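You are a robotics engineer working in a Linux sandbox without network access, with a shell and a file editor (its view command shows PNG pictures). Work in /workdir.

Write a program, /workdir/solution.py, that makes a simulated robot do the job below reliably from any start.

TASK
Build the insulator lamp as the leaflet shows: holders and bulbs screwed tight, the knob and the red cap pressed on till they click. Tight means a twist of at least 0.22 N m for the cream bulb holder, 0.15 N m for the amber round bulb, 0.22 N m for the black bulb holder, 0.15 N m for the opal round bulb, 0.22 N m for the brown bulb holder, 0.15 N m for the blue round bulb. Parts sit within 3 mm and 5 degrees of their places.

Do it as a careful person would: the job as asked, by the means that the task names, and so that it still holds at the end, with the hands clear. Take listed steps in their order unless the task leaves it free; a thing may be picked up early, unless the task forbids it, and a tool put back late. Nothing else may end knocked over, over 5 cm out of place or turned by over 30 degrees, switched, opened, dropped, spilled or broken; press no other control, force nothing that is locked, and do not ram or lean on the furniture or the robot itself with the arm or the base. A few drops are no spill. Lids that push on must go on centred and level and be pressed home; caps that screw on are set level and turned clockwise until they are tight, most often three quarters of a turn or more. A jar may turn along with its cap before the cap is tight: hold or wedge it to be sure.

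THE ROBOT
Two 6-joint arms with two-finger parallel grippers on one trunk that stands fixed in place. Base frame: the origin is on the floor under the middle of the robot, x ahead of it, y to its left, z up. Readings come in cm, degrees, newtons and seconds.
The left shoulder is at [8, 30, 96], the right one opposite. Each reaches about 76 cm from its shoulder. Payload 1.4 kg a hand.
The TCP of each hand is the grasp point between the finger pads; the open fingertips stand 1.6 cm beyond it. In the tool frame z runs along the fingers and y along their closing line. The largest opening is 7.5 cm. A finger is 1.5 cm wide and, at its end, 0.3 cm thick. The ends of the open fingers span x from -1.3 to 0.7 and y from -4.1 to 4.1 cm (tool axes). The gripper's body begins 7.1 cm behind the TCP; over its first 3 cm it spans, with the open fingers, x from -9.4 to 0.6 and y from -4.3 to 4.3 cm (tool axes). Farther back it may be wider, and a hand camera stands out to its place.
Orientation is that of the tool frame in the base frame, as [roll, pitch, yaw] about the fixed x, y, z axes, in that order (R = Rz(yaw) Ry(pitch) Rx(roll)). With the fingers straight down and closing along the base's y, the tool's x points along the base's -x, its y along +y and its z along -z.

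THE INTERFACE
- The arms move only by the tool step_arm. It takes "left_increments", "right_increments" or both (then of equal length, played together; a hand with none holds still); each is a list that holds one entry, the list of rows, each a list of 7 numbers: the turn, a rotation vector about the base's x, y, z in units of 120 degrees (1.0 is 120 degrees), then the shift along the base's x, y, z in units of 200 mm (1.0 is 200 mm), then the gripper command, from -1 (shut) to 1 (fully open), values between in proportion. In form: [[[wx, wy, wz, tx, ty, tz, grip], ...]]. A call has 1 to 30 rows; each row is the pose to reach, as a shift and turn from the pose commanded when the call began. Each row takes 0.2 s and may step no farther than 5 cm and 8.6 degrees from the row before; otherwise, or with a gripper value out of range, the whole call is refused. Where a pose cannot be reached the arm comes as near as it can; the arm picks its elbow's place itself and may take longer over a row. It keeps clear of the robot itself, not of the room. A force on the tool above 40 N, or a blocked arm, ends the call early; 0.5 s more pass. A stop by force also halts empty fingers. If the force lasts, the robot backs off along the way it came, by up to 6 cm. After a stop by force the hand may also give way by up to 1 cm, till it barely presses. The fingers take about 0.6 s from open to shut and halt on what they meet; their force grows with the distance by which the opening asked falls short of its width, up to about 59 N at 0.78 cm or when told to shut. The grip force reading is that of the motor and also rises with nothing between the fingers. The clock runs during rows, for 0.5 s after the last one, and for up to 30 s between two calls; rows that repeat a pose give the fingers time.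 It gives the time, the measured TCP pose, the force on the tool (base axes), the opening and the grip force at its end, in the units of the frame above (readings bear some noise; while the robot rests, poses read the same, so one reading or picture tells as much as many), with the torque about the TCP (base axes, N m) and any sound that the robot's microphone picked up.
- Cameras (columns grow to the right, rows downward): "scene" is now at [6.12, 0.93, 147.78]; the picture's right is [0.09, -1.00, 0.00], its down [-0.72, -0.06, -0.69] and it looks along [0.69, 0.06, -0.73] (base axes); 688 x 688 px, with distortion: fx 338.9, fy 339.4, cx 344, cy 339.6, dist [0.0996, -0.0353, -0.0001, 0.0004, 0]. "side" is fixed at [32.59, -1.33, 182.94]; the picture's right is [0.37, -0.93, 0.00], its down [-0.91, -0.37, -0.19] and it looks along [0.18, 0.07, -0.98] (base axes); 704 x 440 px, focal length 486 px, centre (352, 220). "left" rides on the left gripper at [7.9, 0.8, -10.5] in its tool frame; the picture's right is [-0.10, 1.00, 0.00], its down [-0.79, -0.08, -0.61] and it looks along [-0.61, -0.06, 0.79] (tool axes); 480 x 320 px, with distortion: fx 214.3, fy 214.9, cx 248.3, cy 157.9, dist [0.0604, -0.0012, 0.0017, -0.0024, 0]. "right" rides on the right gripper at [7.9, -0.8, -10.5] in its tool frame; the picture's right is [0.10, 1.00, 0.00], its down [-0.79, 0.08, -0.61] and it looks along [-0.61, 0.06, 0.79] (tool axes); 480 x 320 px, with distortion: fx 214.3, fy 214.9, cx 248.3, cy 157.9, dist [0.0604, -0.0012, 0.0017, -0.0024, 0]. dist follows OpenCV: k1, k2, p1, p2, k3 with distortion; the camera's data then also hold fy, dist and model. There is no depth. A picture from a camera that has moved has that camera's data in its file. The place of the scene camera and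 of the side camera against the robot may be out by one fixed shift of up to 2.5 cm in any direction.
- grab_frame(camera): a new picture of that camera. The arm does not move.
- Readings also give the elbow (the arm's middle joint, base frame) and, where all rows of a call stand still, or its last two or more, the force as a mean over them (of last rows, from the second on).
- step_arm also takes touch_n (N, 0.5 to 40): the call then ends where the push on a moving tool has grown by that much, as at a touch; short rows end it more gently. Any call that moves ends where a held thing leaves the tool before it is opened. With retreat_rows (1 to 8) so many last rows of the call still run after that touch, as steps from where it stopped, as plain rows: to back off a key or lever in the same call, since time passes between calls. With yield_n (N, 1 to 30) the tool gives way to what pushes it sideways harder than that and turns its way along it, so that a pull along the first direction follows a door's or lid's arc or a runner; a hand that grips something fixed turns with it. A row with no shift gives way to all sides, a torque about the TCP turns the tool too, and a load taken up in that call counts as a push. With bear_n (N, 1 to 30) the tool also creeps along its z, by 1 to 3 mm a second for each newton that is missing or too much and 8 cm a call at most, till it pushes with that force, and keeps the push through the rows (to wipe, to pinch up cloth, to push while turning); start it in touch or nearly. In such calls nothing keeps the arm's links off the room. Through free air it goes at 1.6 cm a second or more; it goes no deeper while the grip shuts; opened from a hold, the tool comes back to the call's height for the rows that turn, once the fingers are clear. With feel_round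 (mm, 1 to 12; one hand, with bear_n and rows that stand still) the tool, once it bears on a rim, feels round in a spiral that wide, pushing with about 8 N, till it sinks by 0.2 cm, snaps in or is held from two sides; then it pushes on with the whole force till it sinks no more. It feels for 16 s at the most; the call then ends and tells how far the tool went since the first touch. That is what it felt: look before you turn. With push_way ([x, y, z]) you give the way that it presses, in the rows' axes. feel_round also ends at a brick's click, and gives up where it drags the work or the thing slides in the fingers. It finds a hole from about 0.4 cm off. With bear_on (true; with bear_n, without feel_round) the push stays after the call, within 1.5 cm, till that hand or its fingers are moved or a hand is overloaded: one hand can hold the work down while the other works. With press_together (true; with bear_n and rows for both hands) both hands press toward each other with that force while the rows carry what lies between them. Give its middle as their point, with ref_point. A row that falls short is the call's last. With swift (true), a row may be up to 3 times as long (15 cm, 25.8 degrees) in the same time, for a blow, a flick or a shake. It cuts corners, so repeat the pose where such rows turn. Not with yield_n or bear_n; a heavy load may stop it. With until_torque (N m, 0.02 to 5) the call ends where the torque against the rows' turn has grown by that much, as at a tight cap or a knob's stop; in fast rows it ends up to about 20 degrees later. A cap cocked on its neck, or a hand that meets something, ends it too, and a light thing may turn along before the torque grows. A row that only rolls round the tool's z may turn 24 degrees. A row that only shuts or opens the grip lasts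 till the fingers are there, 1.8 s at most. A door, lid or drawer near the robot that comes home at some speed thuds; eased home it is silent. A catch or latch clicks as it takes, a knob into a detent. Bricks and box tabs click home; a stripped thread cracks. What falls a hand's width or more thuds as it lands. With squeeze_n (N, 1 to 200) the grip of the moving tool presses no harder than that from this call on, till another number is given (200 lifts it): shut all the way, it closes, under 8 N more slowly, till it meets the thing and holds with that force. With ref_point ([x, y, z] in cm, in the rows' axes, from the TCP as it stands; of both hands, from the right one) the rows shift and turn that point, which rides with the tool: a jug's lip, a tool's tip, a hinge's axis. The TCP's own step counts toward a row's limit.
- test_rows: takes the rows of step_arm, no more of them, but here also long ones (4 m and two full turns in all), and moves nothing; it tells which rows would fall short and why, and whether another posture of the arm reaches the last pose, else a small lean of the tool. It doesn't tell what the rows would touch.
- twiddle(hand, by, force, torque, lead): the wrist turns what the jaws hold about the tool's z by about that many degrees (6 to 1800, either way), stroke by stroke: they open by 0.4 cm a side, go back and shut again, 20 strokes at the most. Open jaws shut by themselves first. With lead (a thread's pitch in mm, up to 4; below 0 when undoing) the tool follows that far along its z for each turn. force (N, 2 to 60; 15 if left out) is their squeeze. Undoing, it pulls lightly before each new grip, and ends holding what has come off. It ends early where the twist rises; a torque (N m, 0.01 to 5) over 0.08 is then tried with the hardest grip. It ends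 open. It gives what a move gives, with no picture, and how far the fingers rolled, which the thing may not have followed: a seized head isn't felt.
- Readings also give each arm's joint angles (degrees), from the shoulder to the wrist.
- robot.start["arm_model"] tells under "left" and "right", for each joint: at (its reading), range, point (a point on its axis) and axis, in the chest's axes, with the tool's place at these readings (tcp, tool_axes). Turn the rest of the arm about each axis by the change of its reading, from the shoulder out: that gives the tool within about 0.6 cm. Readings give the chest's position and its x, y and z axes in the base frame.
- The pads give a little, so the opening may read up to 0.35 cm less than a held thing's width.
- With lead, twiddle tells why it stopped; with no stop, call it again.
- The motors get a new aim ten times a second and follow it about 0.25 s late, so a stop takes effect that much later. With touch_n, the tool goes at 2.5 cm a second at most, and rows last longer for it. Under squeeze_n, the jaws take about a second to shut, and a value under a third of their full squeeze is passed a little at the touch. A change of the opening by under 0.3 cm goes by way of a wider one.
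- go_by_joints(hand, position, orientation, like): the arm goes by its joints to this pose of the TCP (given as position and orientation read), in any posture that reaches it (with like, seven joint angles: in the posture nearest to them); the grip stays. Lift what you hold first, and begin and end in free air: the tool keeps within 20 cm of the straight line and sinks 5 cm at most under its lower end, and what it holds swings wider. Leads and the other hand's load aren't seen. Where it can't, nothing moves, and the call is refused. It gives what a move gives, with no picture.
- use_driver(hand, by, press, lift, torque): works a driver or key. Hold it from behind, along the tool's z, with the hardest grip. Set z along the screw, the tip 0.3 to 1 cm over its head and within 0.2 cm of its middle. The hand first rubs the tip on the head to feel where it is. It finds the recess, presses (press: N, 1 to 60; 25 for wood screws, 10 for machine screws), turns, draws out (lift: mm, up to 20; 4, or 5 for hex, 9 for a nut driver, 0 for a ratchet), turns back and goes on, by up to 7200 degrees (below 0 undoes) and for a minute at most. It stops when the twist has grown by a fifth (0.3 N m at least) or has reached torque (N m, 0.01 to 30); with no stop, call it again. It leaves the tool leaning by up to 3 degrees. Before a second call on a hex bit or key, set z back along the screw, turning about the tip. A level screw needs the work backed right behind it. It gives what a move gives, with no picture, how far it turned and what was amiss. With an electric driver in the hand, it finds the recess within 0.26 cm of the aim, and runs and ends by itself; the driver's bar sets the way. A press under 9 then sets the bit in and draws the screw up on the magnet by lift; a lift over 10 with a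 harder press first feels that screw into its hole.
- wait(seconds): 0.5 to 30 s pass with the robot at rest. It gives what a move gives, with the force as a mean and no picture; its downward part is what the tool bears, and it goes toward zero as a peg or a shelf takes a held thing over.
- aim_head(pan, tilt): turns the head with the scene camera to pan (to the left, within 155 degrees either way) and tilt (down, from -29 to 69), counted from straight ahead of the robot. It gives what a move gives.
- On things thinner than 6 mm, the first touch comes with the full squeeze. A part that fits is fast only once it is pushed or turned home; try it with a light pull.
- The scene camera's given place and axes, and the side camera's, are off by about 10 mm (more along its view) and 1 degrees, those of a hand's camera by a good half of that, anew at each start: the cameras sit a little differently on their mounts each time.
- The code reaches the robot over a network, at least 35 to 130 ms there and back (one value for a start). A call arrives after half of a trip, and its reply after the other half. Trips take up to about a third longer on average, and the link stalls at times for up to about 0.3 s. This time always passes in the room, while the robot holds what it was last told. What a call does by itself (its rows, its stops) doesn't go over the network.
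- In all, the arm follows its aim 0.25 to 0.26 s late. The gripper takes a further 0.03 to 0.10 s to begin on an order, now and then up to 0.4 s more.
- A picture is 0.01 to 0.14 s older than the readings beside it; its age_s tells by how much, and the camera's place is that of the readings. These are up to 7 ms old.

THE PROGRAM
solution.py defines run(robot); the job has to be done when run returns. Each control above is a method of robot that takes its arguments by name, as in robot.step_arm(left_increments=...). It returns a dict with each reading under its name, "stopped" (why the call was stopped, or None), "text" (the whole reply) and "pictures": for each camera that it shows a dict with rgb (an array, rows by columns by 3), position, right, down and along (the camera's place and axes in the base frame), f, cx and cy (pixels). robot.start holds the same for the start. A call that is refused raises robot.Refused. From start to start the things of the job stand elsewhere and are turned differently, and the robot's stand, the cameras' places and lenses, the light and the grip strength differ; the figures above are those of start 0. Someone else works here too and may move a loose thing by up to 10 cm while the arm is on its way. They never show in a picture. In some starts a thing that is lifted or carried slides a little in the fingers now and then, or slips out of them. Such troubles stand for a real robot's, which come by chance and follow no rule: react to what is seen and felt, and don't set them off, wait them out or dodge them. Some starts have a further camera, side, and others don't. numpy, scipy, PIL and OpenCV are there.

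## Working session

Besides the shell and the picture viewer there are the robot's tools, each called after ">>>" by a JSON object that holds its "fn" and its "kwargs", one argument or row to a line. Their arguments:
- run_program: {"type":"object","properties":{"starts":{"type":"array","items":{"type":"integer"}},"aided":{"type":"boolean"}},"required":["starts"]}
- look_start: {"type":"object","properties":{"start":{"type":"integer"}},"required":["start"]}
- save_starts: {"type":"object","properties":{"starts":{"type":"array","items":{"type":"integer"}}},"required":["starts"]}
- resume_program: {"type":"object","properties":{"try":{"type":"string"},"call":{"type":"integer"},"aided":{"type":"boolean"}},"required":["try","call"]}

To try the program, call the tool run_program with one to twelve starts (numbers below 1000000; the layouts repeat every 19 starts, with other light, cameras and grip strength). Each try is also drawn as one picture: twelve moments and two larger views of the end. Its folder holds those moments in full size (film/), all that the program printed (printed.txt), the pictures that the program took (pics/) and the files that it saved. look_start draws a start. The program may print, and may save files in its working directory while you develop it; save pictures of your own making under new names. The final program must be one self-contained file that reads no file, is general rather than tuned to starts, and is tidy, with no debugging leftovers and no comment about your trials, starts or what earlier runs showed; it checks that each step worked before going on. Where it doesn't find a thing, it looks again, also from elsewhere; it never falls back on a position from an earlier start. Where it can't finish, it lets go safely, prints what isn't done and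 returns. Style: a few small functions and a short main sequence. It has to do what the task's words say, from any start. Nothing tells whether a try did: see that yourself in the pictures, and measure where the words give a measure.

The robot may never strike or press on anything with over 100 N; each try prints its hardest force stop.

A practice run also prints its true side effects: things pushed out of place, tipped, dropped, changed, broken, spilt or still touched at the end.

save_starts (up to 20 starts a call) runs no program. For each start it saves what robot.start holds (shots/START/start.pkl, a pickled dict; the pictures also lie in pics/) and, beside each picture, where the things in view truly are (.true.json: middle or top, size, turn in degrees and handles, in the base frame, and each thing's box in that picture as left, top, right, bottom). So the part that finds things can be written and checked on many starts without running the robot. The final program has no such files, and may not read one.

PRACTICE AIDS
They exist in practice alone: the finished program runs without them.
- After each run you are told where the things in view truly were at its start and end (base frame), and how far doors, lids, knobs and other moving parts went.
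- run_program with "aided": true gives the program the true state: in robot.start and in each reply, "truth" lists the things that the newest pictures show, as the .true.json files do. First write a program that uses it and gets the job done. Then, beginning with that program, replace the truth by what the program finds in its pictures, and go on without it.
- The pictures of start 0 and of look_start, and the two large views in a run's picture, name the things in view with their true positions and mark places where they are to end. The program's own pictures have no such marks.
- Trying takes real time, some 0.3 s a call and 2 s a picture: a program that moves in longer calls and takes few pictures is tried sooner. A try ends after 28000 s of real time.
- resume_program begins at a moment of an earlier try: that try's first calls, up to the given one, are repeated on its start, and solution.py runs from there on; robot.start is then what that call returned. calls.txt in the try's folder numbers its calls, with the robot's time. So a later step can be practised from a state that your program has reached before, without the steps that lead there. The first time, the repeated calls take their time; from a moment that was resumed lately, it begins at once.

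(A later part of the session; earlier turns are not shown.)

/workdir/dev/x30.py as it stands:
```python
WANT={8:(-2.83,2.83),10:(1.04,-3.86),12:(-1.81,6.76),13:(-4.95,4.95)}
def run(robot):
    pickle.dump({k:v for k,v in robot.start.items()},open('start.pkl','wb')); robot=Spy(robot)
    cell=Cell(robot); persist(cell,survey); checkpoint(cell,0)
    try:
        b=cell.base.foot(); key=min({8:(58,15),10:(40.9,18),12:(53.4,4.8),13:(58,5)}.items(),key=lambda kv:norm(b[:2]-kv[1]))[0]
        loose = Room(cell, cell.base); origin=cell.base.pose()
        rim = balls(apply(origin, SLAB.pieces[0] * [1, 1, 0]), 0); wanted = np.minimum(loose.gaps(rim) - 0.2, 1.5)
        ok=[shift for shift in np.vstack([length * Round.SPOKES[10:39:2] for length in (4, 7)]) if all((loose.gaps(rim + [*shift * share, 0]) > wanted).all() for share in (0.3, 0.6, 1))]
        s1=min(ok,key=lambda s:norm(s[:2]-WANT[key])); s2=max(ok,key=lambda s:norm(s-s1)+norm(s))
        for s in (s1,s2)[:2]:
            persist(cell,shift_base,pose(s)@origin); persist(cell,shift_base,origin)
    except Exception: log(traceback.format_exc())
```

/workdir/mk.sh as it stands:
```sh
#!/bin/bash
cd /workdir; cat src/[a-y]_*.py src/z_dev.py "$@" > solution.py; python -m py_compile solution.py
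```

```bash
cd /workdir && cat src/h_hand.py src/g_cell.py
```

```text
# ---------------------------------------------------------------- picking up and setting down

def pad_height(part):
    return Z * apply(inv(part.origin), PAD)[2]


def slack(part, slide, pivot):
    """The covariance of a held part that may have slid and pivoted between the pads."""
    pads = adjoint(pose(pad_height(part)))
    return pads @ spread(slide / 1.6, slide / 3, slide, pivot / 3, pivot, 0) @ pads.T


def upright(arm, foot):
    """The pose of the tool that stands the held part upright at foot."""
    T = arm.held.pose()
    return pose(foot, unit(np.cross(T[:3, 2], Z)) * np.arccos(min(T[2, 2], 1)) / DEG) @ pose(-T[:3, 3]) @ arm.pose()


def see_held(arm):
    """Looks, and finds out how the held part now sits in the fingers; gives the view and whether the part shows."""
    part, view = arm.held, arm.look()
    o = part.origin #D
    part.loosen(slack(part, 0.015, 0.3))
    fit, pads = view.track(part), pad_height(part)
    quality = better = fit.quality if fit else 0
    if fit and fit.share > 0.2 and quality < 0.63:
        pivots = [0] if quality > 0.45 else [0, -14, 14, -28, 28, -45, 45, -65, 65]
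        better, T = best_fit(view, part, [part.pose() @ turned(pose(), pads, Y * a) for a in pivots], slack(part, 0.4, 6))
        move = inv(part.pose()) @ T if better > 0.45 else None
        if better > 0.45 and better > quality + 0.08 + norm(apply(move, pads)[:2]) ** 2 / 4 + min(norm(move[:2, 2]) / 4, 0.12):
            part.attach(arm.wrist, inv(arm.pose()) @ T, slack(part, 0.2, 4))
            view.track(part)
            log('  SLID') #D
    dev_held(arm, view, o, quality, better) #D
    return view, max(quality, better) > 0.35


def confirm(view, part, complaint):
    """Complains if a picture lacks a part; one that has plainly left the base has to be looked for again."""
    if lacks(view, part):
        if part.parent and view.fits[part].quality < 0.25 and shows_base(view, part.parent):
            part.lose()
        raise Trouble(f"the {part.name} {complaint}")


def close_on(arm, part, grip):
    """Comes to a grip on a part that is close by, and shuts the fingers on it."""
    within = [0.2, 0.2, 0.3] if part.kind in SCREWED else 0.17
    arm.settle(part.pose() @ grip, within)
    view = arm.look()
    if lacks(view, part): dev_look(arm, view, part) #D
    confirm(view, part, "is not between the fingers")
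    miss = arm.settle(part.pose() @ grip, within, tries=3)
    log('  at', (part.pose() @ grip - arm.pose())[:3, 3], part in view.fits and '%.2f' % view.fits[part].quality, 'e%.0f' % arm.wrist.joints[2], state(arm)) #D
    if miss > 3:
        raise Trouble(f"the hand does not get to the {part.name}")
    if abs(arm.jaws(0) - 2 * part.shape.radius + 0.1) > 0.4:
        raise Trouble(f"the fingers did not shut on the {part.name}")


def come_down(arm, goal):
    arm.follow(raised(goal, HOVER - 1), raised(goal, 3), step=1.5)
    arm.follow(raised(goal, 2.5), raised(goal, 1), step=1)
    arm.follow(goal, step=0.7)


def reach_for(hold, part):
    """Comes down over a part, after making sure that it and its neighbours are still where they were."""
    arm, cell = hold.arm, hold.arm.cell
    arm.opening = opening_for(part)
    travel(arm, raised(part.pose() @ hold.grip, HOVER))
    (part.parent or part).loosen(sliding((part.parent or part).pose(), 0.3, 1 if part.stands() else 6))
    view = arm.look()
    if not part.parent and part in view.fits and view.fits[part].quality < 0.55:
        quality, T = best_fit(view, part, [part.pose()], sliding(part.pose(), 1, 10))
        if quality > max(view.fits[part].quality + 0.12, 0.45):
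            log('  refit %.2f %.2f' % (view.fits[part].quality, quality), (T - part.pose())[:3, 3]) #D
            view.enter(part, T)
            view.fits[part] = view.track(part)
    dev_look(arm, view, part) #D
    if part.parent:
        confirm(view, part, "is not on its peg")
    gone = [other for other in cell.parts if not other.parent and norm(other.foot() - part.foot()) < 10 and lacks(view, other)]
    for other in gone:
        cell.drop(other)
        view.things.remove(other)
    if gone or not shows(view, part):
        cell.search(view)
        raise Trouble(f"the {(gone + [part])[0].name} is not where it was")
    part.sure, goal = True, part.pose() @ hold.grip
    if Room(cell, part).arm_gaps(arm, raised(goal, 0.5), arm.wrist.joints_for(goal), hand_balls(arm.opening)).min() < 0.1:
        raise Trouble(f"there is too little room round the {part.name}")
    come_down(arm, goal)


def pick(hold, part):
    arm = hold.arm
    log('PICK', part.name, arm.side, part.foot(), 'cost %.2f' % hold.cost, tilt_yaw(part.pose() @ hold.grip)) #D
    arm.shunned.append(part.pose() @ hold.grip)
    reach_for(hold, part)
    close_on(arm, part, hold.grip)
    arm.shunned.pop()
    seen = inv(arm.pose()) @ part.pose()
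    axis = unit(seen[:3, 2] * [1, 0, 1])
    origin = pose(seen[:3, 3] * [1, 0, 1], Y * np.arctan2(axis[0], axis[2]) / DEG)
    part.attach(arm.wrist, origin, spread(*[0] * 6), keep=(1, 0, 1, 0, 1, 0))
    part.loosen(slack(part, 0.08, 2))
    arm.held = part
    arm.follow(raised(arm.pose(), HOVER))
    dev_lifted(arm) #D
    if not see_held(arm)[1]:
        raise Trouble(f"the {part.name} does not show in the fingers")


def let_go(arm, parent, origin, noise):
    """Opens the fingers; the part is then taken to be at origin on its parent."""
    part = arm.held
    arm.relax()
    arm.held = None
    part.attach(parent, origin, noise, keep=(parent is None,) * 2 + (0,) * 4)
    arm.jaws(opening_for(part, 0.5))


def withdraw(arm, part):
    """Lifts the open hand off a part, and checks that the part stays."""
    arm.follow(raised(arm.pose(), HOVER))
    view = arm.look()
    dev_look(arm, view, part) #D
    confirm(view, part, "did not stay where it was put")


def place_for(arm, wanted):
    """Where and with what pose of the tool to put the held part down: as wanted if that can be, leaning if it must."""
    part, cell = arm.held, arm.cell
    room, leans = Room(cell, part), [0] if part.kind == "bulb" else [0, 7, -7, 15, -15, 20, -20]
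    for rests in ([] if wanted is None else [wanted], upright_rests(cell, part), lying_rests(cell, part)):
        options = [(best_hold(room, arm, opening_for(part), rest, resting(part.kind, lean) @ inv(part.origin)), abs(lean), rest)
                   for rest in rests for lean in (leans if rest[2, 2] > 0.9 else [0])]
        if any(hold.cost < np.inf for hold, _, _ in options):
            hold, lean, rest = min(options, key=lambda each: each[0].cost + each[1] / 5)
            log('SET DOWN', part.name, rest[:3, 3], rest[:3, 2], 'cost %.2f' % hold.cost, lean, rest is wanted, tilt_yaw(rest @ hold.grip)) #D
            return rest, rest @ hold.grip
    raise Trouble(f"there is no place to put the {part.name}")


def set_down(arm, wanted=None):
    """Puts the held part down to rest."""
    part, (rest, tool) = arm.held, place_for(arm, wanted)
    place = tool @ part.origin
    travel(arm, raised(tool, HOVER))
    for height in (3.5, 0.5):
        see_held(arm)
        arm.follow(raised(place, height) @ inv(part.origin), step=1.2)
    for _ in range(3):
        above = part.foot()[2] - place[2, 3]
        if above > 0.05:
            arm.strain[:] = 0
            arm.follow(raised(arm.pose(), -min(above + 0.1, 0.6)), step=0.3)
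    log('  down', part.foot(), part.pose()[:3, 2], arm.strain, state(arm)) #D
    arm.strain[:] = 0
    rest = pose((part.foot() - place[:3, 3]) * [1, 1, 0]) @ rest
    let_go(arm, None, rest, sliding(rest, 0.2, 3))
    withdraw(arm, part)


def see_base(view, base):
    if not shows_base(view, base):
        raise Trouble("the base is not where it was")


def drag(arm, goal):
    """Slides what the hand grips over the table until the tool is at goal, bearing as much of its weight as the wrist can."""
    start, share, pull, most = arm.pose(), 0, np.zeros(3), 4
    arm.strain[:] = 0
    for _ in range(30):
        target = between(start, goal, share)
        gives = [arm.give(pull + lift * Z, target[:3, 3]) for lift in range(int(most), -11, -1)]
        give = min(gives, key=lambda each: max(abs(each[3]), MOST_LEAD - 1.5))
        lead = eased(arm.wrist.joints_for(target) + give) - arm.wrist.joints
        arm.send([chain(arm.side, arm.wrist.joints + np.clip(lead, -MOST_LEAD, MOST_LEAD))[-1]], firm=True)
        lag = (target - arm.pose())[:3, 3]
        log('   drag %.2f' % share, pull[:2], '%.0f %d' % (most, int(most) - [g is give for g in gives].index(True)), lead[3:5], (arm.pose() - start)[:3, 3], rotvec(arm.pose() @ inv(start)), state(arm)) #D
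        if share == 1 and norm(lag[:2]) < 0.4 or norm(pull) > 22:
            break
        pull[:2] += 2.5 * lag[:2]
        most = min(most + 3, 7 + norm(pull), 16) if lag[2] > -0.7 else max(most - 1, 0)
        share = min(share + 0.7 / norm((goal - start)[:3, 3]) * (norm(lag[:2]) < 0.8), 1)
    arm.relax()


def shift_base(cell, goal):
    """Takes the base by its long rod and slides it to a pose nearby; the soft wrist pushes outward only with the hand well tilted."""
    base, rod, room, opening = cell.base, pose(PEGS["long rod"].at), Room(cell), 4.5
    options = []
    for arm in cell.arms:
        outward = unit(goal[:2, 3] - base.foot()[:2]) @ unit((base.foot() - shoulder(arm.side))[:2])
        for grip, extra in grips("rod", range(50 * int(outward > 0.4), 65, 5), usual=0):
            hold = best_hold(room, arm, opening, base.pose() @ rod, grip)
            options.append((hold.cost + extra + outward + (arm.wrist.joints_for(goal @ rod @ hold.grip)[2] < 30) * 2, hold))
    cost, arm, grip = min(options, key=lambda each: each[0])[1]
    log('SHIFT', (goal - base.pose())[:3, 3], rotvec(base.pose()), arm.side, 'cost %.2f' % cost, tilt_yaw(base.pose() @ rod @ grip), grip[2, 3], base.foot()) #D
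    if cost == np.inf:
        raise Trouble("no hand can take the base")
    arm.opening = opening
    travel(arm, raised(base.pose() @ rod @ grip, HOVER + 3))
    base.loosen(sliding(base.pose(), 0.3, 1))
    see_base(arm.look(), base)
    come_down(arm, base.pose() @ rod @ grip)
    arm.look()
    arm.settle(base.pose() @ rod @ grip, 0.2)
    if abs(arm.jaws(0) - 2 * PEGS["long rod"].radius) > 0.5:
        raise Trouble("the fingers did not shut on the long rod")
    start = arm.pose()
    base.loosen(sliding(base.pose(), 0.7, 4))
    drag(arm, goal @ inv(base.pose()) @ start)
    base.origin = pose((arm.pose() - start)[:3, 3] * [1, 1, 0]) @ base.origin
    arm.jaws(opening)
    arm.follow(raised(arm.pose(), HOVER + 3))
    cell.glance()
    log('   base now', base.foot(), rotvec(base.pose()), tr(cell, base)) #D
    if norm(goal[:3, 3] - base.foot()) > 1.3:
        raise Trouble("the base did not get to its place")


# ---------------------------------------------------------------- fitting parts

# How far above its seat a part stops until it is pressed or screwed.
CATCH = {"holder": 0.45, "bulb": 0.9, "cap": 0.3, "knob": 0.4}
TWIST = 0.45
# Where a peg is felt for, away from the shoulder and across; a part that misses it skids away from the shoulder.
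PROBES = [(-0.15, 0), (-0.35, 0), (-0.2, 0.22), (-0.2, -0.22), (0.15, 0), (-0.6, 0),
          (-0.4, 0.4), (-0.4, -0.4), (0, 0.42), (0, -0.42), (-0.9, 0.12), (-0.9, -0.15), (0.4, 0.12), (0.4, -0.12)]


def height_on(cell, step, part):
    return part.foot()[2] - seat_of(cell, step)[2, 3]


def line_up(arm, step):
    """Brings the held part upright just over its peg, by sight."""
    cell = arm.cell
    cell.base.loosen(sliding(cell.base.pose(), 0.1, 0.3))
    for height in (1.1, 0.4):
        view, shown = see_held(arm)
        see_base(view, cell.base)
        if not shown:
            raise Trouble(f"the {arm.held.name} does not show in the fingers")
        over = seat_of(cell, step)[:3, 3] + Z * (entry_of(step) + height)
        arm.follow(upright(arm, over), step=0.8)
    for _ in range(3):
        if norm((arm.held.foot() - over)[:2]) > 0.1:
            arm.follow(upright(arm, over))
    log('  lined up', arm.held.foot() - over, state(arm)) #D
    arm.strain[:] = 0


def wiggle(arm, foot, radius, by_way_of=()):
    """Sends the held part to foot; with a radius it goes round a circle there, pushing so lightly that friction holds the wrist."""
    circle = [foot + radius * spoke for spoke in Round.SPOKES[::6]] if radius else []
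    joints = arm.wrist.joints_for(np.array([upright(arm, point) for point in [*by_way_of, *circle, foot]]))
    joints[len(by_way_of):] += arm.give(-1.5 * Z, foot) * [1, 1, 1, 0.25, 1, 1] * bool(radius)
    arm.send([chain(arm.side, each)[-1] for each in joints], firm=True)


def slide_down(arm, step, spot, outward):
    """Lowers the held part from spot, wiggling it ever wider where it catches; tells whether it went down its peg."""
    part, entry, catch = arm.held, entry_of(step), CATCH.get(arm.held.kind, 0)
    wiggle(arm, spot + Z * (entry - 0.55), 0.2, [np.r_[part.foot()[:2], spot[2] + entry + 0.7]] + [spot + Z * (entry + h) for h in (0.7, 0.35, 0)])
    height, radius = entry, 0.2
    while radius < 0.9:
        before, height = height, height_on(arm.cell, step, part)
        log('    sink', part.foot() - seat_of(arm.cell, step)[:3, 3], 'out %.2f r %.1f' % ((part.foot() - spot) @ outward, radius), arm.reading('force'), part.pose()[:2, 2] / DEG) #D
        if height < catch + 0.3:
            return norm((part.foot() - seat_of(arm.cell, step)[:3, 3])[:2]) < 0.85
        if height < entry - 0.5:
            spot = np.r_[part.foot()[:2], spot[2]]
        elif (part.foot() - spot) @ outward > 0.3 + 0.2 * (height < entry - 0.25):
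            return False
        radius = 0 if height < before - 0.3 else radius + 0.15
        wiggle(arm, spot + Z * max(height - (0.7 if height > entry - 1.2 else 2.5), catch - 0.1), radius)
    return False


def sink(arm, step):
    """Feels for the peg round where it is seen and lowers the held part on it; tells whether it is down."""
    seat = seat_of(arm.cell, step)[:3, 3]
    outward = unit((seat - shoulder(arm.side)) * [1, 1, 0])
    for out, across in PROBES:
        log('   probe', out, across) #D
        if slide_down(arm, step, seat + out * outward + across * np.cross(Z, outward), outward):
            see_held(arm)
            return arm.cell.clicked or arm.held.pose()[2, 2] > 0.97 and height_on(arm.cell, step, arm.held) < CATCH.get(arm.held.kind, 0) + 0.8
        if height_on(arm.cell, step, arm.held) < entry_of(step) - 1:
            break
    return False


def holds_fast(arm):
    """Whether the held part resists a light pull, or in doubt a firmer one."""
    arm.relax()
    before = arm.pose()[2, 3]
    for most in (0.25, 1.2):
        arm.follow(raised(arm.pose(), 1.1), step=0.6)
        log('  pull', arm.pose()[2, 3] - before, state(arm)) #D
        if arm.pose()[2, 3] < before + most:
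            return True
    return False


def press_home(arm, step):
    """Presses ever harder, straight down the peg, until the part clicks."""
    part, spot = arm.held, arm.held.foot()
    for _ in range(9):
        over = np.r_[spot[:2], part.foot()[2]]
        if arm.cell.clicked or norm(part.foot() - over) > 0.5 or norm(arm.reading("force")) > 27:
            break
        arm.run([arm.wrist.joints_for(between(arm.pose(), upright(arm, over), 0.7)) + arm.give(-2.5 * Z, part.foot())], 0.4)
        log('    press', part.foot() - seat_of(arm.cell, step)[:3, 3], part.pose()[:2, 2] / DEG, arm.strain, state(arm)) #D
    arm.relax(keep=0.15)
    log('    relaxed', state(arm)) #D
    return arm.cell.clicked


def swing(arm, part, angle, sinking=0.0, **options):
    """Swings the hand about a part's upright axis; tells how far it went and whether a twist stopped it."""
    start, shares = arm.pose(), np.linspace(0, 1, int(abs(angle) / 4) + 2)[1:]
    tools = np.array([raised(turned(start, part.foot(), Z * angle * share), -sinking * share) for share in shares])
    stopped = arm.run(arm.wrist.joints_for(tools), **options)
    return rotvec(arm.pose() @ inv(start))[2], stopped


def start_thread(arm, step):
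    arm.follow(raised(arm.pose(), -0.5))
    swing(arm, arm.held, -40, step=1)
    log('  started', arm.held.foot() - seat_of(arm.cell, step)[:3, 3], state(arm)) #D
    return holds_fast(arm)


def on_peg(step, left):
    """The pose on the base of a part that is left so far above its seat, and its covariance."""
    return pose(PEGS[step.peg].at + Z * (step.seat + left)), spread(0.05, 0.05, 0.1, 0.3, 0.3, 0)


def landed_on(arm, step, part):
    """Looks whether a part that has slipped out of the fingers has come down on its peg."""
    arm.relax()
    arm.jaws(opening_for(part, 0.5))
    arm.follow(raised(arm.pose(), max(TABLE + BASE_TOP + step.seat + entry_of(step) + 5 - arm.pose()[2, 3], 2)))
    part.attach(arm.cell.base, *on_peg(step, CATCH.get(part.kind, 0)))
    part.seen = True
    view = arm.look()
    dev_look(arm, view, part) #D
    if not shows(view, part):
        part.lose()
    elif part.kind not in PRESSED or arm.cell.clicked:
        part.step = step


def fit_on(arm, step):
    """Puts the held part on its peg. Gives up, with the part in the hand, if this grip cannot do it."""
    cell, part = arm.cell, arm.held
    fasten = start_thread if part.kind in SCREWED else press_home if part.kind in PRESSED else None
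    for _ in range(2):
        hold = seat_hold(Room(cell, part), arm, part, step, inv(part.origin))
        log('FIT', step, 'cost %.2f' % hold.cost, tilt_yaw(seat_of(cell, step) @ hold.grip)) #D
        if hold.cost == np.inf:
            break
        travel(arm, raised(seat_of(cell, step) @ hold.grip, entry_of(step) + 2.5))
        cell.clicked = False
        try:
            line_up(arm, step)
            if sink(arm, step) and (not fasten or fasten(arm, step)):
                let_go(arm, cell.base, *on_peg(step, CATCH[part.kind] if part.kind in SCREWED else 0))
                part.step = step if cell.clicked or part.kind not in PRESSED else None
                withdraw(arm, part)
                return True
        except Trouble:
            if not part.seen:
                landed_on(arm, step, part)
            raise
        arm.relax()
        arm.follow(raised(arm.pose(), max(entry_of(step) + 2 - height_on(cell, step, part), 0)), step=1)
        see_held(arm)
    return False


def tighten(cell, part):
    """Screws a part down, stroke by stroke, until two strokes in a row end at the twist."""
    hold, sweep = plan_stroke(cell, part)
    if not hold:
        raise Trouble(f"no hand can turn the {part.name}")
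    log('TIGHTEN', part.name, hold.arm.side, 'cost %.2f' % hold.cost, sweep, tilt_yaw(part.pose() @ hold.grip)) #D
    arm, lead, total, stopped = hold.arm, CATCH[part.kind] / SCREWED[part.kind], 0, False
    reach_for(hold, part)
    while total < 1.7 * SCREWED[part.kind]:
        close_on(arm, part, hold.grip)
        arm.strain[:] = 0
        sinking = np.clip(height_on(cell, part.step, part), 0, lead * sweep)
        (angle, stopped), stopped_before = swing(arm, part, -sweep, sinking, until_torque=TWIST), stopped
        log('  stroke %.0f total %.0f height %.2f' % (angle, total - angle, height_on(cell, part.step, part)), stopped, arm.strain, state(arm)) #D
        part.correct(np.r_[Z * sinking * angle / sweep, 0, 0, 0])
        part.loosen(spread(0, 0, 0.03, 0, 0, 0))
        cell.base.loosen(sliding(cell.base.pose(), 0.03, 0.2))
        arm.relax()
        arm.jaws(opening_for(part, 0.5))
        total -= angle
        if stopped and stopped_before and angle > -35:
            return withdraw(arm, part)
        swing(arm, part, rotvec(part.pose() @ hold.grip @ inv(arm.pose()))[2])
    raise Trouble(f"the {part.name} does not get tight")


# ---------------------------------------------------------------- the bench

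class Cell:
    """The robot and all that is known about its bench."""

    def __init__(self, robot):
        self.robot, self.reply, self.belief = robot, robot.start, Belief()
        self.base, self.rack = Thing(self.belief, "base", BASE), Thing(self.belief, "rack", RACK)
        self.parts = [Thing(self.belief, step.name, [SHAPES[kind_of(step.name)]]) for step in STEPS]
        self.arms = [Arm(self, side) for side in SIDE]
        self.head = self.bench = self.busy = None
        self.clicked, self.phantoms, self.shifts, self.site = False, [], 0, pose()

    def things(self):
        return [thing for thing in [self.base, self.rack] + self.parts if thing.seen]

    def call(self, control, **arguments):
        try:
            self.reply = getattr(self.robot, control)(**arguments)
        except self.robot.Refused as refusal:
            raise Trouble(refusal) from None
        for arm in self.arms:
            arm.refresh()
        sounds = re.findall("snap|click|pop", str(self.reply.get("heard")))
        if sounds:
            self.clicked = sounds[-1] != "pop"
        return self.reply["stopped"]

    def free(self, point, margin):
        """Whether nothing that is known stands within this margin of a point on the table."""
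        point = point * [1, 1, 0] + Z * (TABLE + 1)
        return all(thing.shape.distance(apply(inv(thing.pose()), point)) > margin for thing in self.things())

    def drop(self, part):
        """Gives up a loose part that is not where it was thought to be; that place is less credible from now on."""
        log('  drop', part.name, part.foot()) #D
        self.phantoms.append((part.name, part.pose()))
        part.lose()

    def doubt(self, view):
        """Gives up the loose parts that a picture should show and does not, and notes those that show clearly."""
        for part, fit in view.fits.items():
            if part in self.parts and not part.parent and fit.share > 0.75:
                part.sure = part.sure or merit(view, part, fit) > CLEAR
                if lacks(view, part):
                    log('  doubt', part.name, part.foot(), '%.2f %.2f' % (fit.quality, merit(view, part, fit))) #D
                    part.lose()
                    view.things.remove(part)

    def search(self, view):
        """Looks in a picture for the parts that are missing or have not yet been seen clearly."""
        def allowed(point, slack):
            if point[2] > TABLE + BASE_TOP:
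                spot = apply(inv(self.base.pose()), point)[:2]
                return (abs(spot) < SLAB.half[:2] + slack).all() and (slack or min(norm(spot - peg.at[:2]) for peg in PEGS.values()) > 1.5)
            return self.bench.at(self.bench.off_top, point) <= 1 + slack and (slack or self.free(point, 0.7))

        def credible(sighting):
            errors = sum(name == sighting.name and norm((T - sighting.pose)[:3, 2:]) < 1 for name, T in self.phantoms)
            return sighting.worth > 0.56 + 0.12 * errors

        missing = [part for part in self.parts if not (part.sure or part.parent)]
        kinds = {(part.name, part.lost): part for part in missing}
        found = [each for part in kinds.values()
                 for each in sightings(view, part, allowed, sockets(self) * (part.kind == "bulb")) if credible(each)]
        if found:
            assign(view, missing, found)
        for part in missing: log(('  found' if part.sure else '  unsure') if part.seen else '  missing', part.name, part.foot(), part.pose()[:3, 2], part.seen and tr(self, part)) #D

    def glance(self):
        """Takes stock with the head camera."""
        if self.busy:
            park(self.busy)
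        picture = self.robot.grab_frame(camera="scene")["pictures"]["scene"]
        self.head = self.head or Camera(self.belief, camera_pose(picture), [1.6, 1.6, 1.8, 0.8, 0.8, 0.8])
        view = View(picture, self.head, self.things())
        view.balance(CELLS[self.bench.bare] if self.bench else CELLS[26:50, 36:96].reshape(-1, 3))
        view.track_all([thing for thing in self.things() if not thing.parent])
        locate(view, self.base, self.rack)
        locate(view, self.rack, self.base)
        self.bench = self.bench or Bench(view)
        self.doubt(view)
        self.search(view)
        self.bench = Bench(view)
        return view


# Where a hand looks from: its heading from the shoulder, distance, height, turn and tilt.
LOOKOUTS = [(-25, 30, 22, 0, 0), (5, 32, 20, -35, 10), (-50, 36, 20, 35, 15), (-25, 40, 21, 0, 35), (0, 26, 19, 10, -12), (-60, 32, 19, -10, -5)]


def look_round(arm):
    """Looks over the bench from several sides, which also calibrates the arm."""
    for heading, distance, height, turn, tilt in LOOKOUTS:
        heading, turn = SIDE[arm.side] * np.array([heading, turn])
        point = apply(pose([*shoulder(arm.side)[:2], TABLE + height], Z * heading), X * distance)
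        travel(arm, aim(point, heading + turn, tilt))
        view = arm.look()
        arm.cell.doubt(view)
        arm.cell.search(view)
        log('lookout', len(view.fits), '%.2f' % np.mean([f.quality for f in view.fits.values()] + [.7])) #D


def survey(cell):
    for arm in cell.arms:
        arm.run([arm.wrist.joints_for(home(arm.side))])
    for pan, tilt in ((0, 56), (12, 52), (-12, 60), (0, 48)):
        cell.call("aim_head", pan=pan, tilt=tilt)
        cell.head = None
        cell.glance()
        if cell.base.seen:
            break
    for arm in cell.arms[::-1]:
        look_round(arm)
    cell.glance()
```

```bash
cd /workdir && ./mk.sh dev/x30.py && echo built
```

```text
built
```

>>> {"fn": "run_program", "kwargs": {
  "starts": [145,146],
  "aided": true
}}

```text
start 145: the program ran to its end; ended at 75 s after 31 calls; force stops 0; side effects: none; picture: runs/023_start145/film.png
truly, at the start (base frame, cm): oak lamp base middle [53.4, 4.8, 81.5], turned -91.0 degrees; brass cup middle [41.3, 19.4, 74.6], turned -83.0 degrees; brown insulator middle [44.7, 30.7, 75.8], turned -1.0 degrees; brass cup middle [50.5, 39.5, 74.6], turned 122.0 degrees; white insulator middle [62.2, 42.4, 75.8], turned -74.0 degrees; steel collar middle [63.5, 2.1, 74.7], turned 17.0 degrees; green insulator middle [35.3, 43.2, 75.8], turned -47.0 degrees; brass cup middle [53.6, 27.2, 74.6], turned -100.0 degrees; copper sleeve middle [34.3, 1.9, 75.4], turned 152.0 degrees; white insulator middle [60.4, 33.6, 75.8], turned 171.0 degrees; cream bulb holder middle [34.1, -16.4, 76.5], turned -153.0 degrees; amber round bulb middle [45.7, -19.9, 77.8], turned -11.0 degrees; black bulb holder middle [38.6, -26.7, 76.5], turned 88.0 degrees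; opal round bulb middle [33.2, -35.3, 77.8], turned -179.0 degrees; brown bulb holder middle [41.1, -0.9, 76.5], turned 171.0 degrees; blue round bulb middle [66.9, -12.9, 77.8], turned -82.0 degrees
truly, at the end (base frame, cm): oak lamp base middle [53.4, 4.8, 81.5], turned -91.0 degrees; brass cup middle [41.3, 19.4, 74.6], turned -83.0 degrees; brown insulator middle [44.7, 30.7, 75.8], turned -1.0 degrees; brass cup middle [50.5, 39.5, 74.6], turned 122.0 degrees; white insulator middle [62.2, 42.4, 75.8], turned -74.0 degrees; steel collar middle [63.5, 2.1, 74.7], turned 17.0 degrees; green insulator middle [35.3, 43.2, 75.8], turned -47.0 degrees; brass cup middle [53.6, 27.2, 74.6], turned -100.0 degrees; copper sleeve middle [34.3, 1.9, 75.4], turned 152.0 degrees; white insulator middle [60.4, 33.6, 75.8], turned 171.0 degrees; cream bulb holder middle [34.1, -16.4, 76.5], turned -153.0 degrees; amber round bulb middle [45.7, -19.9, 77.8], turned -11.0 degrees; black bulb holder middle [38.6, -26.7, 76.5], turned 88.0 degrees; opal round bulb middle [33.2, -35.3, 77.8], turned -179.0 degrees; brown bulb holder middle [41.1, -0.9, 76.5], turned 171.0 degrees; blue round bulb middle [66.9, -12.9, 77.8], turned -82.0 degrees

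start 146: the program ran to its end; ended at 74 s after 32 calls; force stops 0; side effects: none; picture: runs/023_start146/film.png
truly, at the start (base frame, cm): oak lamp base middle [58.0, 5.0, 81.5], turned -90.0 degrees; brass cup middle [58.1, 25.0, 74.6], turned -78.0 degrees; brown insulator middle [42.7, 27.6, 75.8], turned -116.0 degrees; brass cup middle [53.9, 42.9, 74.6], turned -115.0 degrees; white insulator middle [51.0, 29.2, 75.8], turned -98.0 degrees; steel collar middle [42.6, 3.9, 74.7], turned 1.0 degrees; green insulator middle [42.7, 18.2, 75.8], turned 143.0 degrees; brass cup middle [38.3, 35.3, 74.6], turned 166.0 degrees; copper sleeve middle [40.3, -5.7, 75.4], turned -138.0 degrees; white insulator middle [58.4, 32.4, 75.8], turned 115.0 degrees; cream bulb holder middle [43.5, -11.6, 76.5], turned -168.0 degrees; amber round bulb middle [46.6, -31.8, 77.8], turned -50.0 degrees; black bulb holder middle [72.6, -0.8, 76.5], turned -137.0 degrees; opal round bulb middle [73.8, -17.1, 77.8], turned 81.0 degrees; brown bulb holder middle [39.0, -36.4, 76.5], turned 38.0 degrees; blue round bulb middle [48.3, -23.2, 77.8], turned 5.0 degrees
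truly, at the end (base frame, cm): oak lamp base middle [58.0, 5.0, 81.5], turned -90.0 degrees; brass cup middle [58.1, 25.0, 74.6], turned -78.0 degrees; brown insulator middle [42.7, 27.6, 75.8], turned -116.0 degrees; brass cup middle [53.9, 42.9, 74.6], turned -115.0 degrees; white insulator middle [51.0, 29.2, 75.8], turned -98.0 degrees; steel collar middle [42.6, 3.9, 74.7], turned 1.0 degrees; green insulator middle [42.7, 18.2, 75.8], turned 143.0 degrees; brass cup middle [38.3, 35.3, 74.6], turned 166.0 degrees; copper sleeve middle [40.3, -5.7, 75.4], turned -138.0 degrees; white insulator middle [58.4, 32.4, 75.8], turned 115.0 degrees; cream bulb holder middle [43.5, -11.6, 76.5], turned -168.0 degrees; amber round bulb middle [46.6, -31.8, 77.8], turned -50.0 degrees; black bulb holder middle [72.6, -0.8, 76.5], turned -137.0 degrees; opal round bulb middle [73.8, -17.1, 77.8], turned 81.0 degrees; brown bulb holder middle [39.0, -36.4, 76.5], turned 38.0 degrees; blue round bulb middle [48.3, -23.2, 77.8], turned 5.0 degrees
```

```bash
cd /workdir && tail -20 runs/023_start145/dbg.txt | cut -c1-220; echo; tail -12 runs/023_start146/dbg.txt | cut -c1-220; cat runs/023_start145/printed.txt | tail
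```

```text
lookout 11 0.71
  unsure brass cup [53.65 27.88 74.  ] [ 0. -0.  1.] err[0.05 0.68 0.  ] tilt 0 z 74.0 base err[0.14 0.44]
  unsure white insulator [62.71 43.67 74.  ] [ 0. -0.  1.] err[ 0.51  1.27 -0.  ] tilt 0 z 74.0 base err[0.14 0.44]
lookout 7 0.73
  unsure brass cup [53.68 27.87 74.  ] [ 0. -0.  1.] err[0.08 0.67 0.  ] tilt 0 z 74.0 base err[0.14 0.41]
  unsure white insulator [62.75 43.65 74.  ] [ 0. -0.  1.] err[ 0.55  1.25 -0.  ] tilt 0 z 74.0 base err[0.14 0.41]
lookout 6 0.83
  unsure white insulator [62.82 43.52 74.  ] [ 0. -0.  1.] err[ 0.62  1.12 -0.  ] tilt 0 z 74.0 base err[0.19 0.31]
lookout 15 0.80
lookout 14 0.78
lookout 14 0.75
lookout 6 0.72
lookout 11 0.71
lookout 7 0.72
CHECKPOINT 0 call 31 clock 74.5
Traceback (most recent call last):
  File "solution.py", line 1989, in run
    s1=min(ok,key=lambda s:norm(s[:2]-WANT[key])); s2=max(ok,key=lambda s:norm(s-s1)+norm(s))
ValueError: min() iterable argument is empty


lookout 17 0.73
lookout 17 0.73
lookout 10 0.72
lookout 12 0.76
  moving [-0.14 -0.01  0.02]
lookout 5 0.80
CHECKPOINT 0 call 32 clock 73.6
Traceback (most recent call last):
  File "solution.py", line 1989, in run
    s1=min(ok,key=lambda s:norm(s[:2]-WANT[key])); s2=max(ok,key=lambda s:norm(s-s1)+norm(s))
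ValueError: min() iterable argument is empty
```

```bash
cd /workdir && cat src/e_plan.py; cat dev/rp.py
```

```text
# ---------------------------------------------------------------- room for the hands

def cloud(corners, spacing):
    """Points on all lines between the corners of a solid."""
    corners = np.array(corners, float)
    points = np.vstack([np.linspace(a, b, int(norm(a - b) / spacing) + 2) for a in corners for b in corners])
    return points[np.unique(np.rint(points / spacing), axis=0, return_index=True)[1]]


def balls(points, radius):
    return np.c_[points, np.full(len(points), radius)]


FINGER = balls(np.vstack([FINGER_CORNERS, cloud(FINGER_CORNERS, 1.0)]), 0)
PALM = np.vstack([
    balls(cloud([(x, y, z) for x in (-8.6, -0.2) for y in (-3.7, 3.7) for z in (-7.9, -9.5)], 1.7), 1.0),
    balls([(-4.4, 0, -12), (-4.4, 0, -16)], 4.2),
    balls([(2.5, 0, -11), (5.5, 0, -11.5), (8.4, -0.8, -11.2), (8.4, 0.8, -11.2)], 1.7)])
OWN_BODY = [0, 0, 1, 0, 16.5, 41, 2, 88.5]
SIGHT = np.linspace((7.9, 0, -10.5), (1.8, 0, -1.8), 6)
BERTH = {"bulb": 0.7, "holder": 0.3}


def hand_balls(opening):
    one = FINGER + [0, opening / 2, 0, 0]
    return np.vstack([one, one * [1, -1, 1, 1], PALM])


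def footprint(T, solid, berth=0.0):
    """An upright rounded box round a solid at T: x, y, its heading's cosine and sine, half sizes, rounding and top."""
    centre, axis = apply(T, solid.centre), T[:3, 2]
    if isinstance(solid, Block):
        return [*centre[:2], *T[:2, 0], *solid.half[:2], 0, centre[2] + solid.half[2]]
    lean = norm(axis[:2])
    return [*centre[:2], *unit(axis[:2] + 1e-6), lean * solid.height / 2, 0, solid.radius + berth,
            centre[2] + abs(axis[2]) * solid.height / 2 + lean * solid.radius + berth / 2]


class Room:
    """The things that an arm has to keep clear of, now or once some steps are built."""

    def __init__(self, cell, *leave_out, built=()):
        boxes = [OWN_BODY] + [footprint(seat_of(cell, step), SHAPES[kind_of(step.name)]) for step in built]
        for thing in [cell.base, cell.rack] + cell.parts:
            berth = BERTH.get(thing.kind, 0) if thing.stands() and not thing.parent else 0
            boxes += [footprint(thing.pose(), solid, berth) for solid in thing.solids if thing not in leave_out]
        self.boxes, self.bench = np.array(boxes), cell.bench

    def gaps(self, spheres):
        """The least gap between these spheres and each thing, the table and what leans at its back."""
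        x, y, z, radius = spheres.T
        boxes = self.boxes[self.boxes[:, 7] > (z - radius).min() - 3]
        cx, cy, c, s, a, b, rounding, top = boxes.T[..., None]
        along, across = abs((x - cx) * c + (y - cy) * s) - a, abs((y - cy) * c - (x - cx) * s) - b
        aside = np.hypot(np.maximum(along, 0), np.maximum(across, 0)) + np.minimum(np.maximum(along, across), 0) - rounding
        back = np.maximum(self.bench.at(self.bench.to_back, spheres[:, :3]) + 0.25 * np.maximum(z - TABLE - 8, 0), z - TABLE - 30)
        return np.r_[(np.maximum(aside, z - top) - radius).min(1), (z - radius).min() - TABLE, (back - radius).min()]

    def arm_gaps(self, arm, tool, joints, hand):
        """The gaps round an arm with the spheres hand on its tool; the wrist's motor stands out beside the hand."""
        heading, (upper, fore, pitch) = joints[0] * DEG, np.cumsum(joints[1:4]) * DEG
        wrist = UPPER_ARM * np.exp(1j * upper) + np.linspace(0, FOREARM, 6) * np.exp(1j * fore)
        links = np.r_[wrist, wrist[-1] + np.array([WRIST - 7.2j, 3 - 5j]) * np.exp(1j * pitch)]
        links = shoulder(arm.side) + np.c_[np.outer(links.imag + 2, [np.cos(heading), np.sin(heading)]), links.real]
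        return self.gaps(np.vstack([np.c_[apply(tool, hand[:, :3]), hand[:, 3]], balls(links, 4.4)]))

    def costs(self, arm, tools, opening, lift, only_least=False):
        """How awkward it is to come down to each of these poses; infinite if it is out of reach or touches something."""
        joints = arm.wrist.joints_for(np.array([tools, raised(tools, lift)]))
        stretch = 2.5 * np.exp((LOWEST[2] - np.maximum(joints[..., 2].min(0), 0)) / 14)
        joints[1, :, 2] += 10
        spare, slant = np.minimum(joints - LOWEST, HIGHEST - joints).min(axis=(0, 2)), abs(tools[:, 2, 1])
        strain = 3 * np.exp(-np.maximum(spare, 0) / 6) + stretch + norm(joints[0, :, 4:], axis=1) / 200 + 2 * slant
        for T in arm.shunned:
            strain += 3 * np.exp(-np.square(norm((tools - T)[:, :3] @ [0, 0, -12, 1], axis=1) / 6))
        costs, hand = np.full(len(tools), np.inf), hand_balls(opening)
        for k in sorted(np.nonzero((spare > 1) & (slant < 0.5))[0], key=strain.__getitem__):
            if only_least and strain[k] > costs.min() - 0.05:
                break
            gaps = self.arm_gaps(arm, raised(tools[k], 0.5), joints[0, k], hand)
            if gaps.min() > 0.3:
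                blind = self.gaps(balls(apply(raised(tools[k], lift - 4), SIGHT), 0.4)).min() < 0
                costs[k] = strain[k] + 4 * np.exp(-np.square(gaps / 0.9)).sum() + 2 * blind
        return costs


def travel(arm, target):
    """Takes the arm to a pose, over all that is in the way; the other arm makes room first."""
    if arm.cell.busy not in (None, arm):
        park(arm.cell.busy)
    arm.cell.busy = arm
    room, hand = Room(arm.cell, arm.held), hand_balls(max(arm.opening, arm.reading("width")))
    if arm.held:
        rim = Round.SPOKES[::6] * arm.held.shape.radius
        hand = np.vstack([hand, balls(apply(arm.held.origin, np.vstack([rim, rim + Z * arm.held.shape.height, [0, 0, 0]])), 0)])

    def gap(path):
        return min(room.arm_gaps(arm, arm.wrist.frames_for(joints)[-1], joints, hand).min()
                   for a, b in zip(path, path[1:]) for joints in np.linspace(a, b, int(abs(b - a).max() / 2.5) + 2))

    def via(T, height, inward):
        way = (shoulder(arm.side) - T[:3, 3]) * [1, 1, 0]
        shift = unit(way) * np.clip(norm(way) - 32, 0, inward) + Z * max(height - T[2, 3], 0)
        return np.clip(eased(arm.wrist.joints_for(pose(shift) @ T)), LOWEST, HIGHEST)

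    start, end = arm.wrist.joints, arm.wrist.joints_for(target)
    wanted = min(2.5, 0.8 * gap([start, start]), 0.8 * gap([end, end]))
    best = -np.inf, None
    for height, inward in [(0, 0), (12, 0), (16, 0), (20, 0), (16, 8), (24, 0), (22, 8), (29, 0), (28, 8), (34, 5), (34, 15)]:
        path = [start, via(arm.pose(), TABLE + height, inward), via(target, TABLE + height, inward), end]
        best = max(best, (min(gap(path), gap(path[1:3]) - (height > 0)), path), key=lambda each: each[0])
        if best[0] >= wanted:
            break
    if best[0] < wanted: log('  tight travel %.1f of %.1f' % (best[0], wanted)) #D
    arm.run(best[1][1:], ease=4)


def home(side):
    return aim([15, 52 * SIDE[side], 100], 68 * SIDE[side], 0)


def park(arm):
    travel(arm, home(arm.side))
    arm.cell.busy = None


# ---------------------------------------------------------------- choosing holds

# Heights above a part's foot at which the pads may take it, the better one first.
HOLDS = {"cup": [0.95], "insulator": [1.0, 2.8], "sleeve": [1.5, 2.4], "collar": [0.95], "holder": [2.6, 4.3],
         "bulb": [4.7, 5.6], "knob": [1.1], "cap": [1.0], "rod": [3.5, 6.5, 8.5]}
SCREWED = {"holder": 1620, "bulb": 860}
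PRESSED = ("cap", "knob")
PAD = np.array([0.2, 0, 1.0])
HOVER = 6
SPINS = np.array([pose(turn=-Z * angle) for angle in range(0, 360, 5)])
Hold = namedtuple("Hold", "cost arm grip")


def grips(kind, tilts=range(-130, 230, 5), usual=30):
    """Poses of the tool against a part, each with what it costs to depart from the usual one."""
    return [(aim(Z * height, 0, tilt) @ pose(-PAD), abs(tilt - usual) / 60 + np.clip(tilt - 40, 0, 40) / 20 / height + 0.4 * k)
            for k, height in enumerate(HOLDS[kind]) for tilt in tilts]


def opening_for(part, play=0.6):
    return 2 * (part.shape.radius + play)


def best_hold(room, arm, opening, at, grip, lift=HOVER, sweep=0):
    """The best way round for a grip on something that is at a pose and is to be turned clockwise by sweep."""
    tools = at @ SPINS @ grip
    if tools[:, 2, 2].min() > -0.1 or (tools[:, 2, :3] @ PALM[:, :3].T + tools[:, 2, 3:] - PALM[:, 3]).min(1).max() < TABLE - 0.2:
        return Hold(np.inf, arm, grip)
    costs = room.costs(arm, tools, opening, lift, only_least=not sweep)
    costs = np.mean([np.roll(costs, -k) for k in range(sweep // 5 + 1)], axis=0)
    return Hold(costs.min(), arm, SPINS[costs.argmin()] @ grip)


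def seat_of(cell, step):
    return cell.base.pose() @ pose(PEGS[step.peg].at + Z * step.seat)


def entry_of(step):
    """How far above its seat a part meets its peg."""
    return 2.8 if kind_of(step.name) == "bulb" else PEGS[step.peg].height - step.seat


def seat_hold(room, arm, part, step, grip):
    return best_hold(room, arm, opening_for(part), seat_of(arm.cell, step), grip, entry_of(step) + 3, 40 * (part.kind in SCREWED))


def free_spots(cell, origin, margin, most):
    """Poses on the bare table with room all round, the nearest to origin first."""
    bench = cell.bench
    spots = CELLS[::2, ::2][bench.distance_to(~bench.bare)[::2, ::2] > margin]
    chosen = []
    for spot in spots[np.argsort(norm(spots - origin, axis=1))]:
        if len(chosen) < most and spot[0] > 26 and all(norm(spot - other) > 5 for other in chosen):
            if cell.free(spot, margin) and SLAB.distance(apply(inv(cell.site), spot + 2 * Z)) > margin:
                chosen.append(spot)
    return [pose(spot) for spot in chosen]


def sockets(cell):
    """The poses of bulbs that stand in the rack."""
    return [cell.rack.pose() @ pose(hole.at + 0.5 * Z) for hole in HOLES if cell.rack.seen]


def upright_rests(cell, part):
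    """Where a part can be stood for a while: a bulb in the rack, all others on the table within reach of both hands."""
    if part.kind == "bulb":
        return sockets(cell)
    return free_spots(cell, [32, 0, TABLE], 4, 8) + [spot for side in SIDE for spot in free_spots(cell, shoulder(side) + 28 * X, 4, 2)]


def lying_rests(cell, part):
    return [spot @ stance for side in SIDE for spot in free_spots(cell, shoulder(side) + 32 * X, 6, 2) for stance in lying(part.kind, 45)]


class Ways:
    """All ways of holding a part, with either arm, and what each of them costs at a place."""

    def __init__(self, cell, part, room):
        self.cell, self.part, self.room = cell, part, room
        self.ways = [(arm, grip) for arm in cell.arms for grip, _ in grips(part.kind)]
        self.extra = np.array([extra for _ in cell.arms for _, extra in grips(part.kind)])

    def hold(self, k, at):
        arm, grip = self.ways[k]
        return best_hold(self.room, arm, opening_for(self.part), at, grip)

    def costs_at(self, at):
        return np.array([self.hold(k, at).cost for k in range(len(self.ways))])

    def costs_on(self, step):
        return np.array([seat_hold(self.room, arm, self.part, step, grip).cost for arm, grip in self.ways]) + self.extra


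def plan_fetch(cell, step, part, by_way_of_table=False):
    """The cost and the hold for picking a part up, and where it must be put down to change hands or grips, if at all."""
    ways = Ways(cell, part, Room(cell, part))
    fetch, place = ways.costs_at(part.pose()) + ways.extra / 3, ways.costs_on(step)
    onward, rests = place + 1000 * by_way_of_table, [None] * len(place)
    for rest in upright_rests(cell, part) + ([] if part.stands() else lying_rests(cell, part)):
        if (fetch + onward).min() > fetch.min() + place.min() + (3.5 if rest[2, 2] > 0.9 else 12):
            there = ways.costs_at(rest)
            leaning = np.minimum(np.roll(there, 3), np.roll(there, -3)) + (3 if rest[2, 2] > 0.9 and part.kind != "bulb" else np.inf)
            via = np.minimum(there, leaning) + 2 + (there + np.minimum(onward, place)).min()
            rests = [rest if new < old else kept for new, old, kept in zip(via, onward, rests)]
            onward = np.minimum(onward, via)
    k = (fetch + onward).argmin()
    return (fetch + onward)[k], ways.hold(k, part.pose()), rests[k]


def cost_later(cell, part, *leave_out):
    """What it will cost to pick a part up when its turn has come and the steps before are built."""
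    turn = STEPS.index(LAST_STEP[part.name])
    gone = [other for other in cell.parts if STEPS.index(LAST_STEP[other.name]) < turn or other.parent]
    return Ways(cell, part, Room(cell, part, *gone, *leave_out, built=STEPS[:turn])).costs_at(part.pose()).min()


def plan_shift(cell, part):
    """The shift of the base over bare table that best makes room for a part, and what fetching that part then costs."""
    origin, best = cell.base.origin, (None, np.inf)
    loose = Room(cell, cell.base, *[each for each in cell.parts if each.parent])
    rim = balls(apply(origin, SLAB.pieces[0] * [1, 1, 0]), 0)
    wanted = np.minimum(loose.gaps(rim) - 0.2, 1.5)
    for shift in np.vstack([length * Round.SPOKES[10:39:2] for length in (4, 7)]):
        if all((loose.gaps(rim + [*shift * share, 0]) > wanted).all() for share in (0.3, 0.6, 1)):
            cell.base.origin = pose(shift) @ origin
            cost = Ways(cell, part, Room(cell, part)).costs_at(part.pose()).min() + norm(shift) / 5 - shift[0] / 10
            best = min(best, (shift, cost), key=lambda each: each[1])
    cell.base.origin = origin
    return best


def plan_stroke(cell, part):
    """The hold from which a part on its peg can be turned far and safely, and that angle."""
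    room, best = Room(cell, part), (np.inf, None, 0)
    for arm in cell.arms:
        for grip, extra in grips(part.kind, range(10, 81, 10)):
            costs = room.costs(arm, part.pose() @ SPINS @ grip, opening_for(part), HOVER)
            for sweep in range(30, 151, 10):
                window = np.array([np.roll(costs, -k) for k in range(sweep // 5 + 1)])
                totals = window.mean(0) + 0.3 * window.max(0) + 250 / sweep + extra / 2 + 0.2 * (arm is not cell.busy)
                if totals.min() < best[0]:
                    best = totals.min(), Hold(totals.min(), arm, SPINS[totals.argmin()] @ grip), sweep
    return best[1:]
"replay a run offline: load(run, sol) -> namespace G and a robot that gives the logged replies"
import sys,os,pickle,json,glob,re,numpy as np,cv2
class Stop(BaseException): pass
def picture(path):
    p=json.load(open(path[:-4]+'.json')); p['rgb']=cv2.imread(path)[:,:,::-1].copy(); return p
def trace(run):
    out=[]
    with open(run+'/trace.pkl','rb') as f:
        while True:
            try: out.append(pickle.load(f))
            except EOFError: return out
class Replay:
    class Refused(Exception): pass
    def __init__(s,run,stop=10**9):
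        s.run,s.stop,s.T,s.k=run,stop,trace(run),0
        s.start=pickle.load(open(run+'/start.pkl','rb')) if os.path.exists(run+'/start.pkl') else pickle.load(open('/workdir/runs/010_start%s/log.pkl'%run.split('start')[1],'rb'))[0]
        s.files=dict(zip([t[0] for t in s.T if t[1]=='grab_frame'],[f for f in sorted(glob.glob(run+'/pics/*.png'),key=lambda f:int(os.path.basename(f).split('_')[0])) if not os.path.basename(f).startswith('000')]))
        s.first=s.T[0][0]
    def seek(s,n): s.k=n+1-s.first
    def __getattr__(s,name):
        def f(**kw):
            n,k,kw0,r,_=s.T[s.k]
            if n>s.stop: raise Stop
            if k!=name: raise Stop(f'diverged at {n}: {name} vs {k}')
            s.k+=1; r=dict(r,text='')
            if k=='grab_frame': r['pictures']={kw0['camera']:picture(s.files[n])}
            return r
        return f
def load(sol):
    os.makedirs('/tmp/fk',exist_ok=True); os.chdir('/tmp/fk')
    ns={'__name__':'sol'}; exec(compile(open(sol).read(),sol,'exec'),ns); ns['checkpoint']=lambda *a:0; ns['snap']=lambda *a:0
    return type('G',(),{'__getattr__':lambda s,k:ns[k],'ns':ns})()
def at_step(G,run,step,stop):
    R=Replay(run,stop); spy=G.Spy(R); cell=G.restore(spy,glob.glob(f'{run}/ck_{step}_*.pkl')[0]); R.seek(spy.n); return cell
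```

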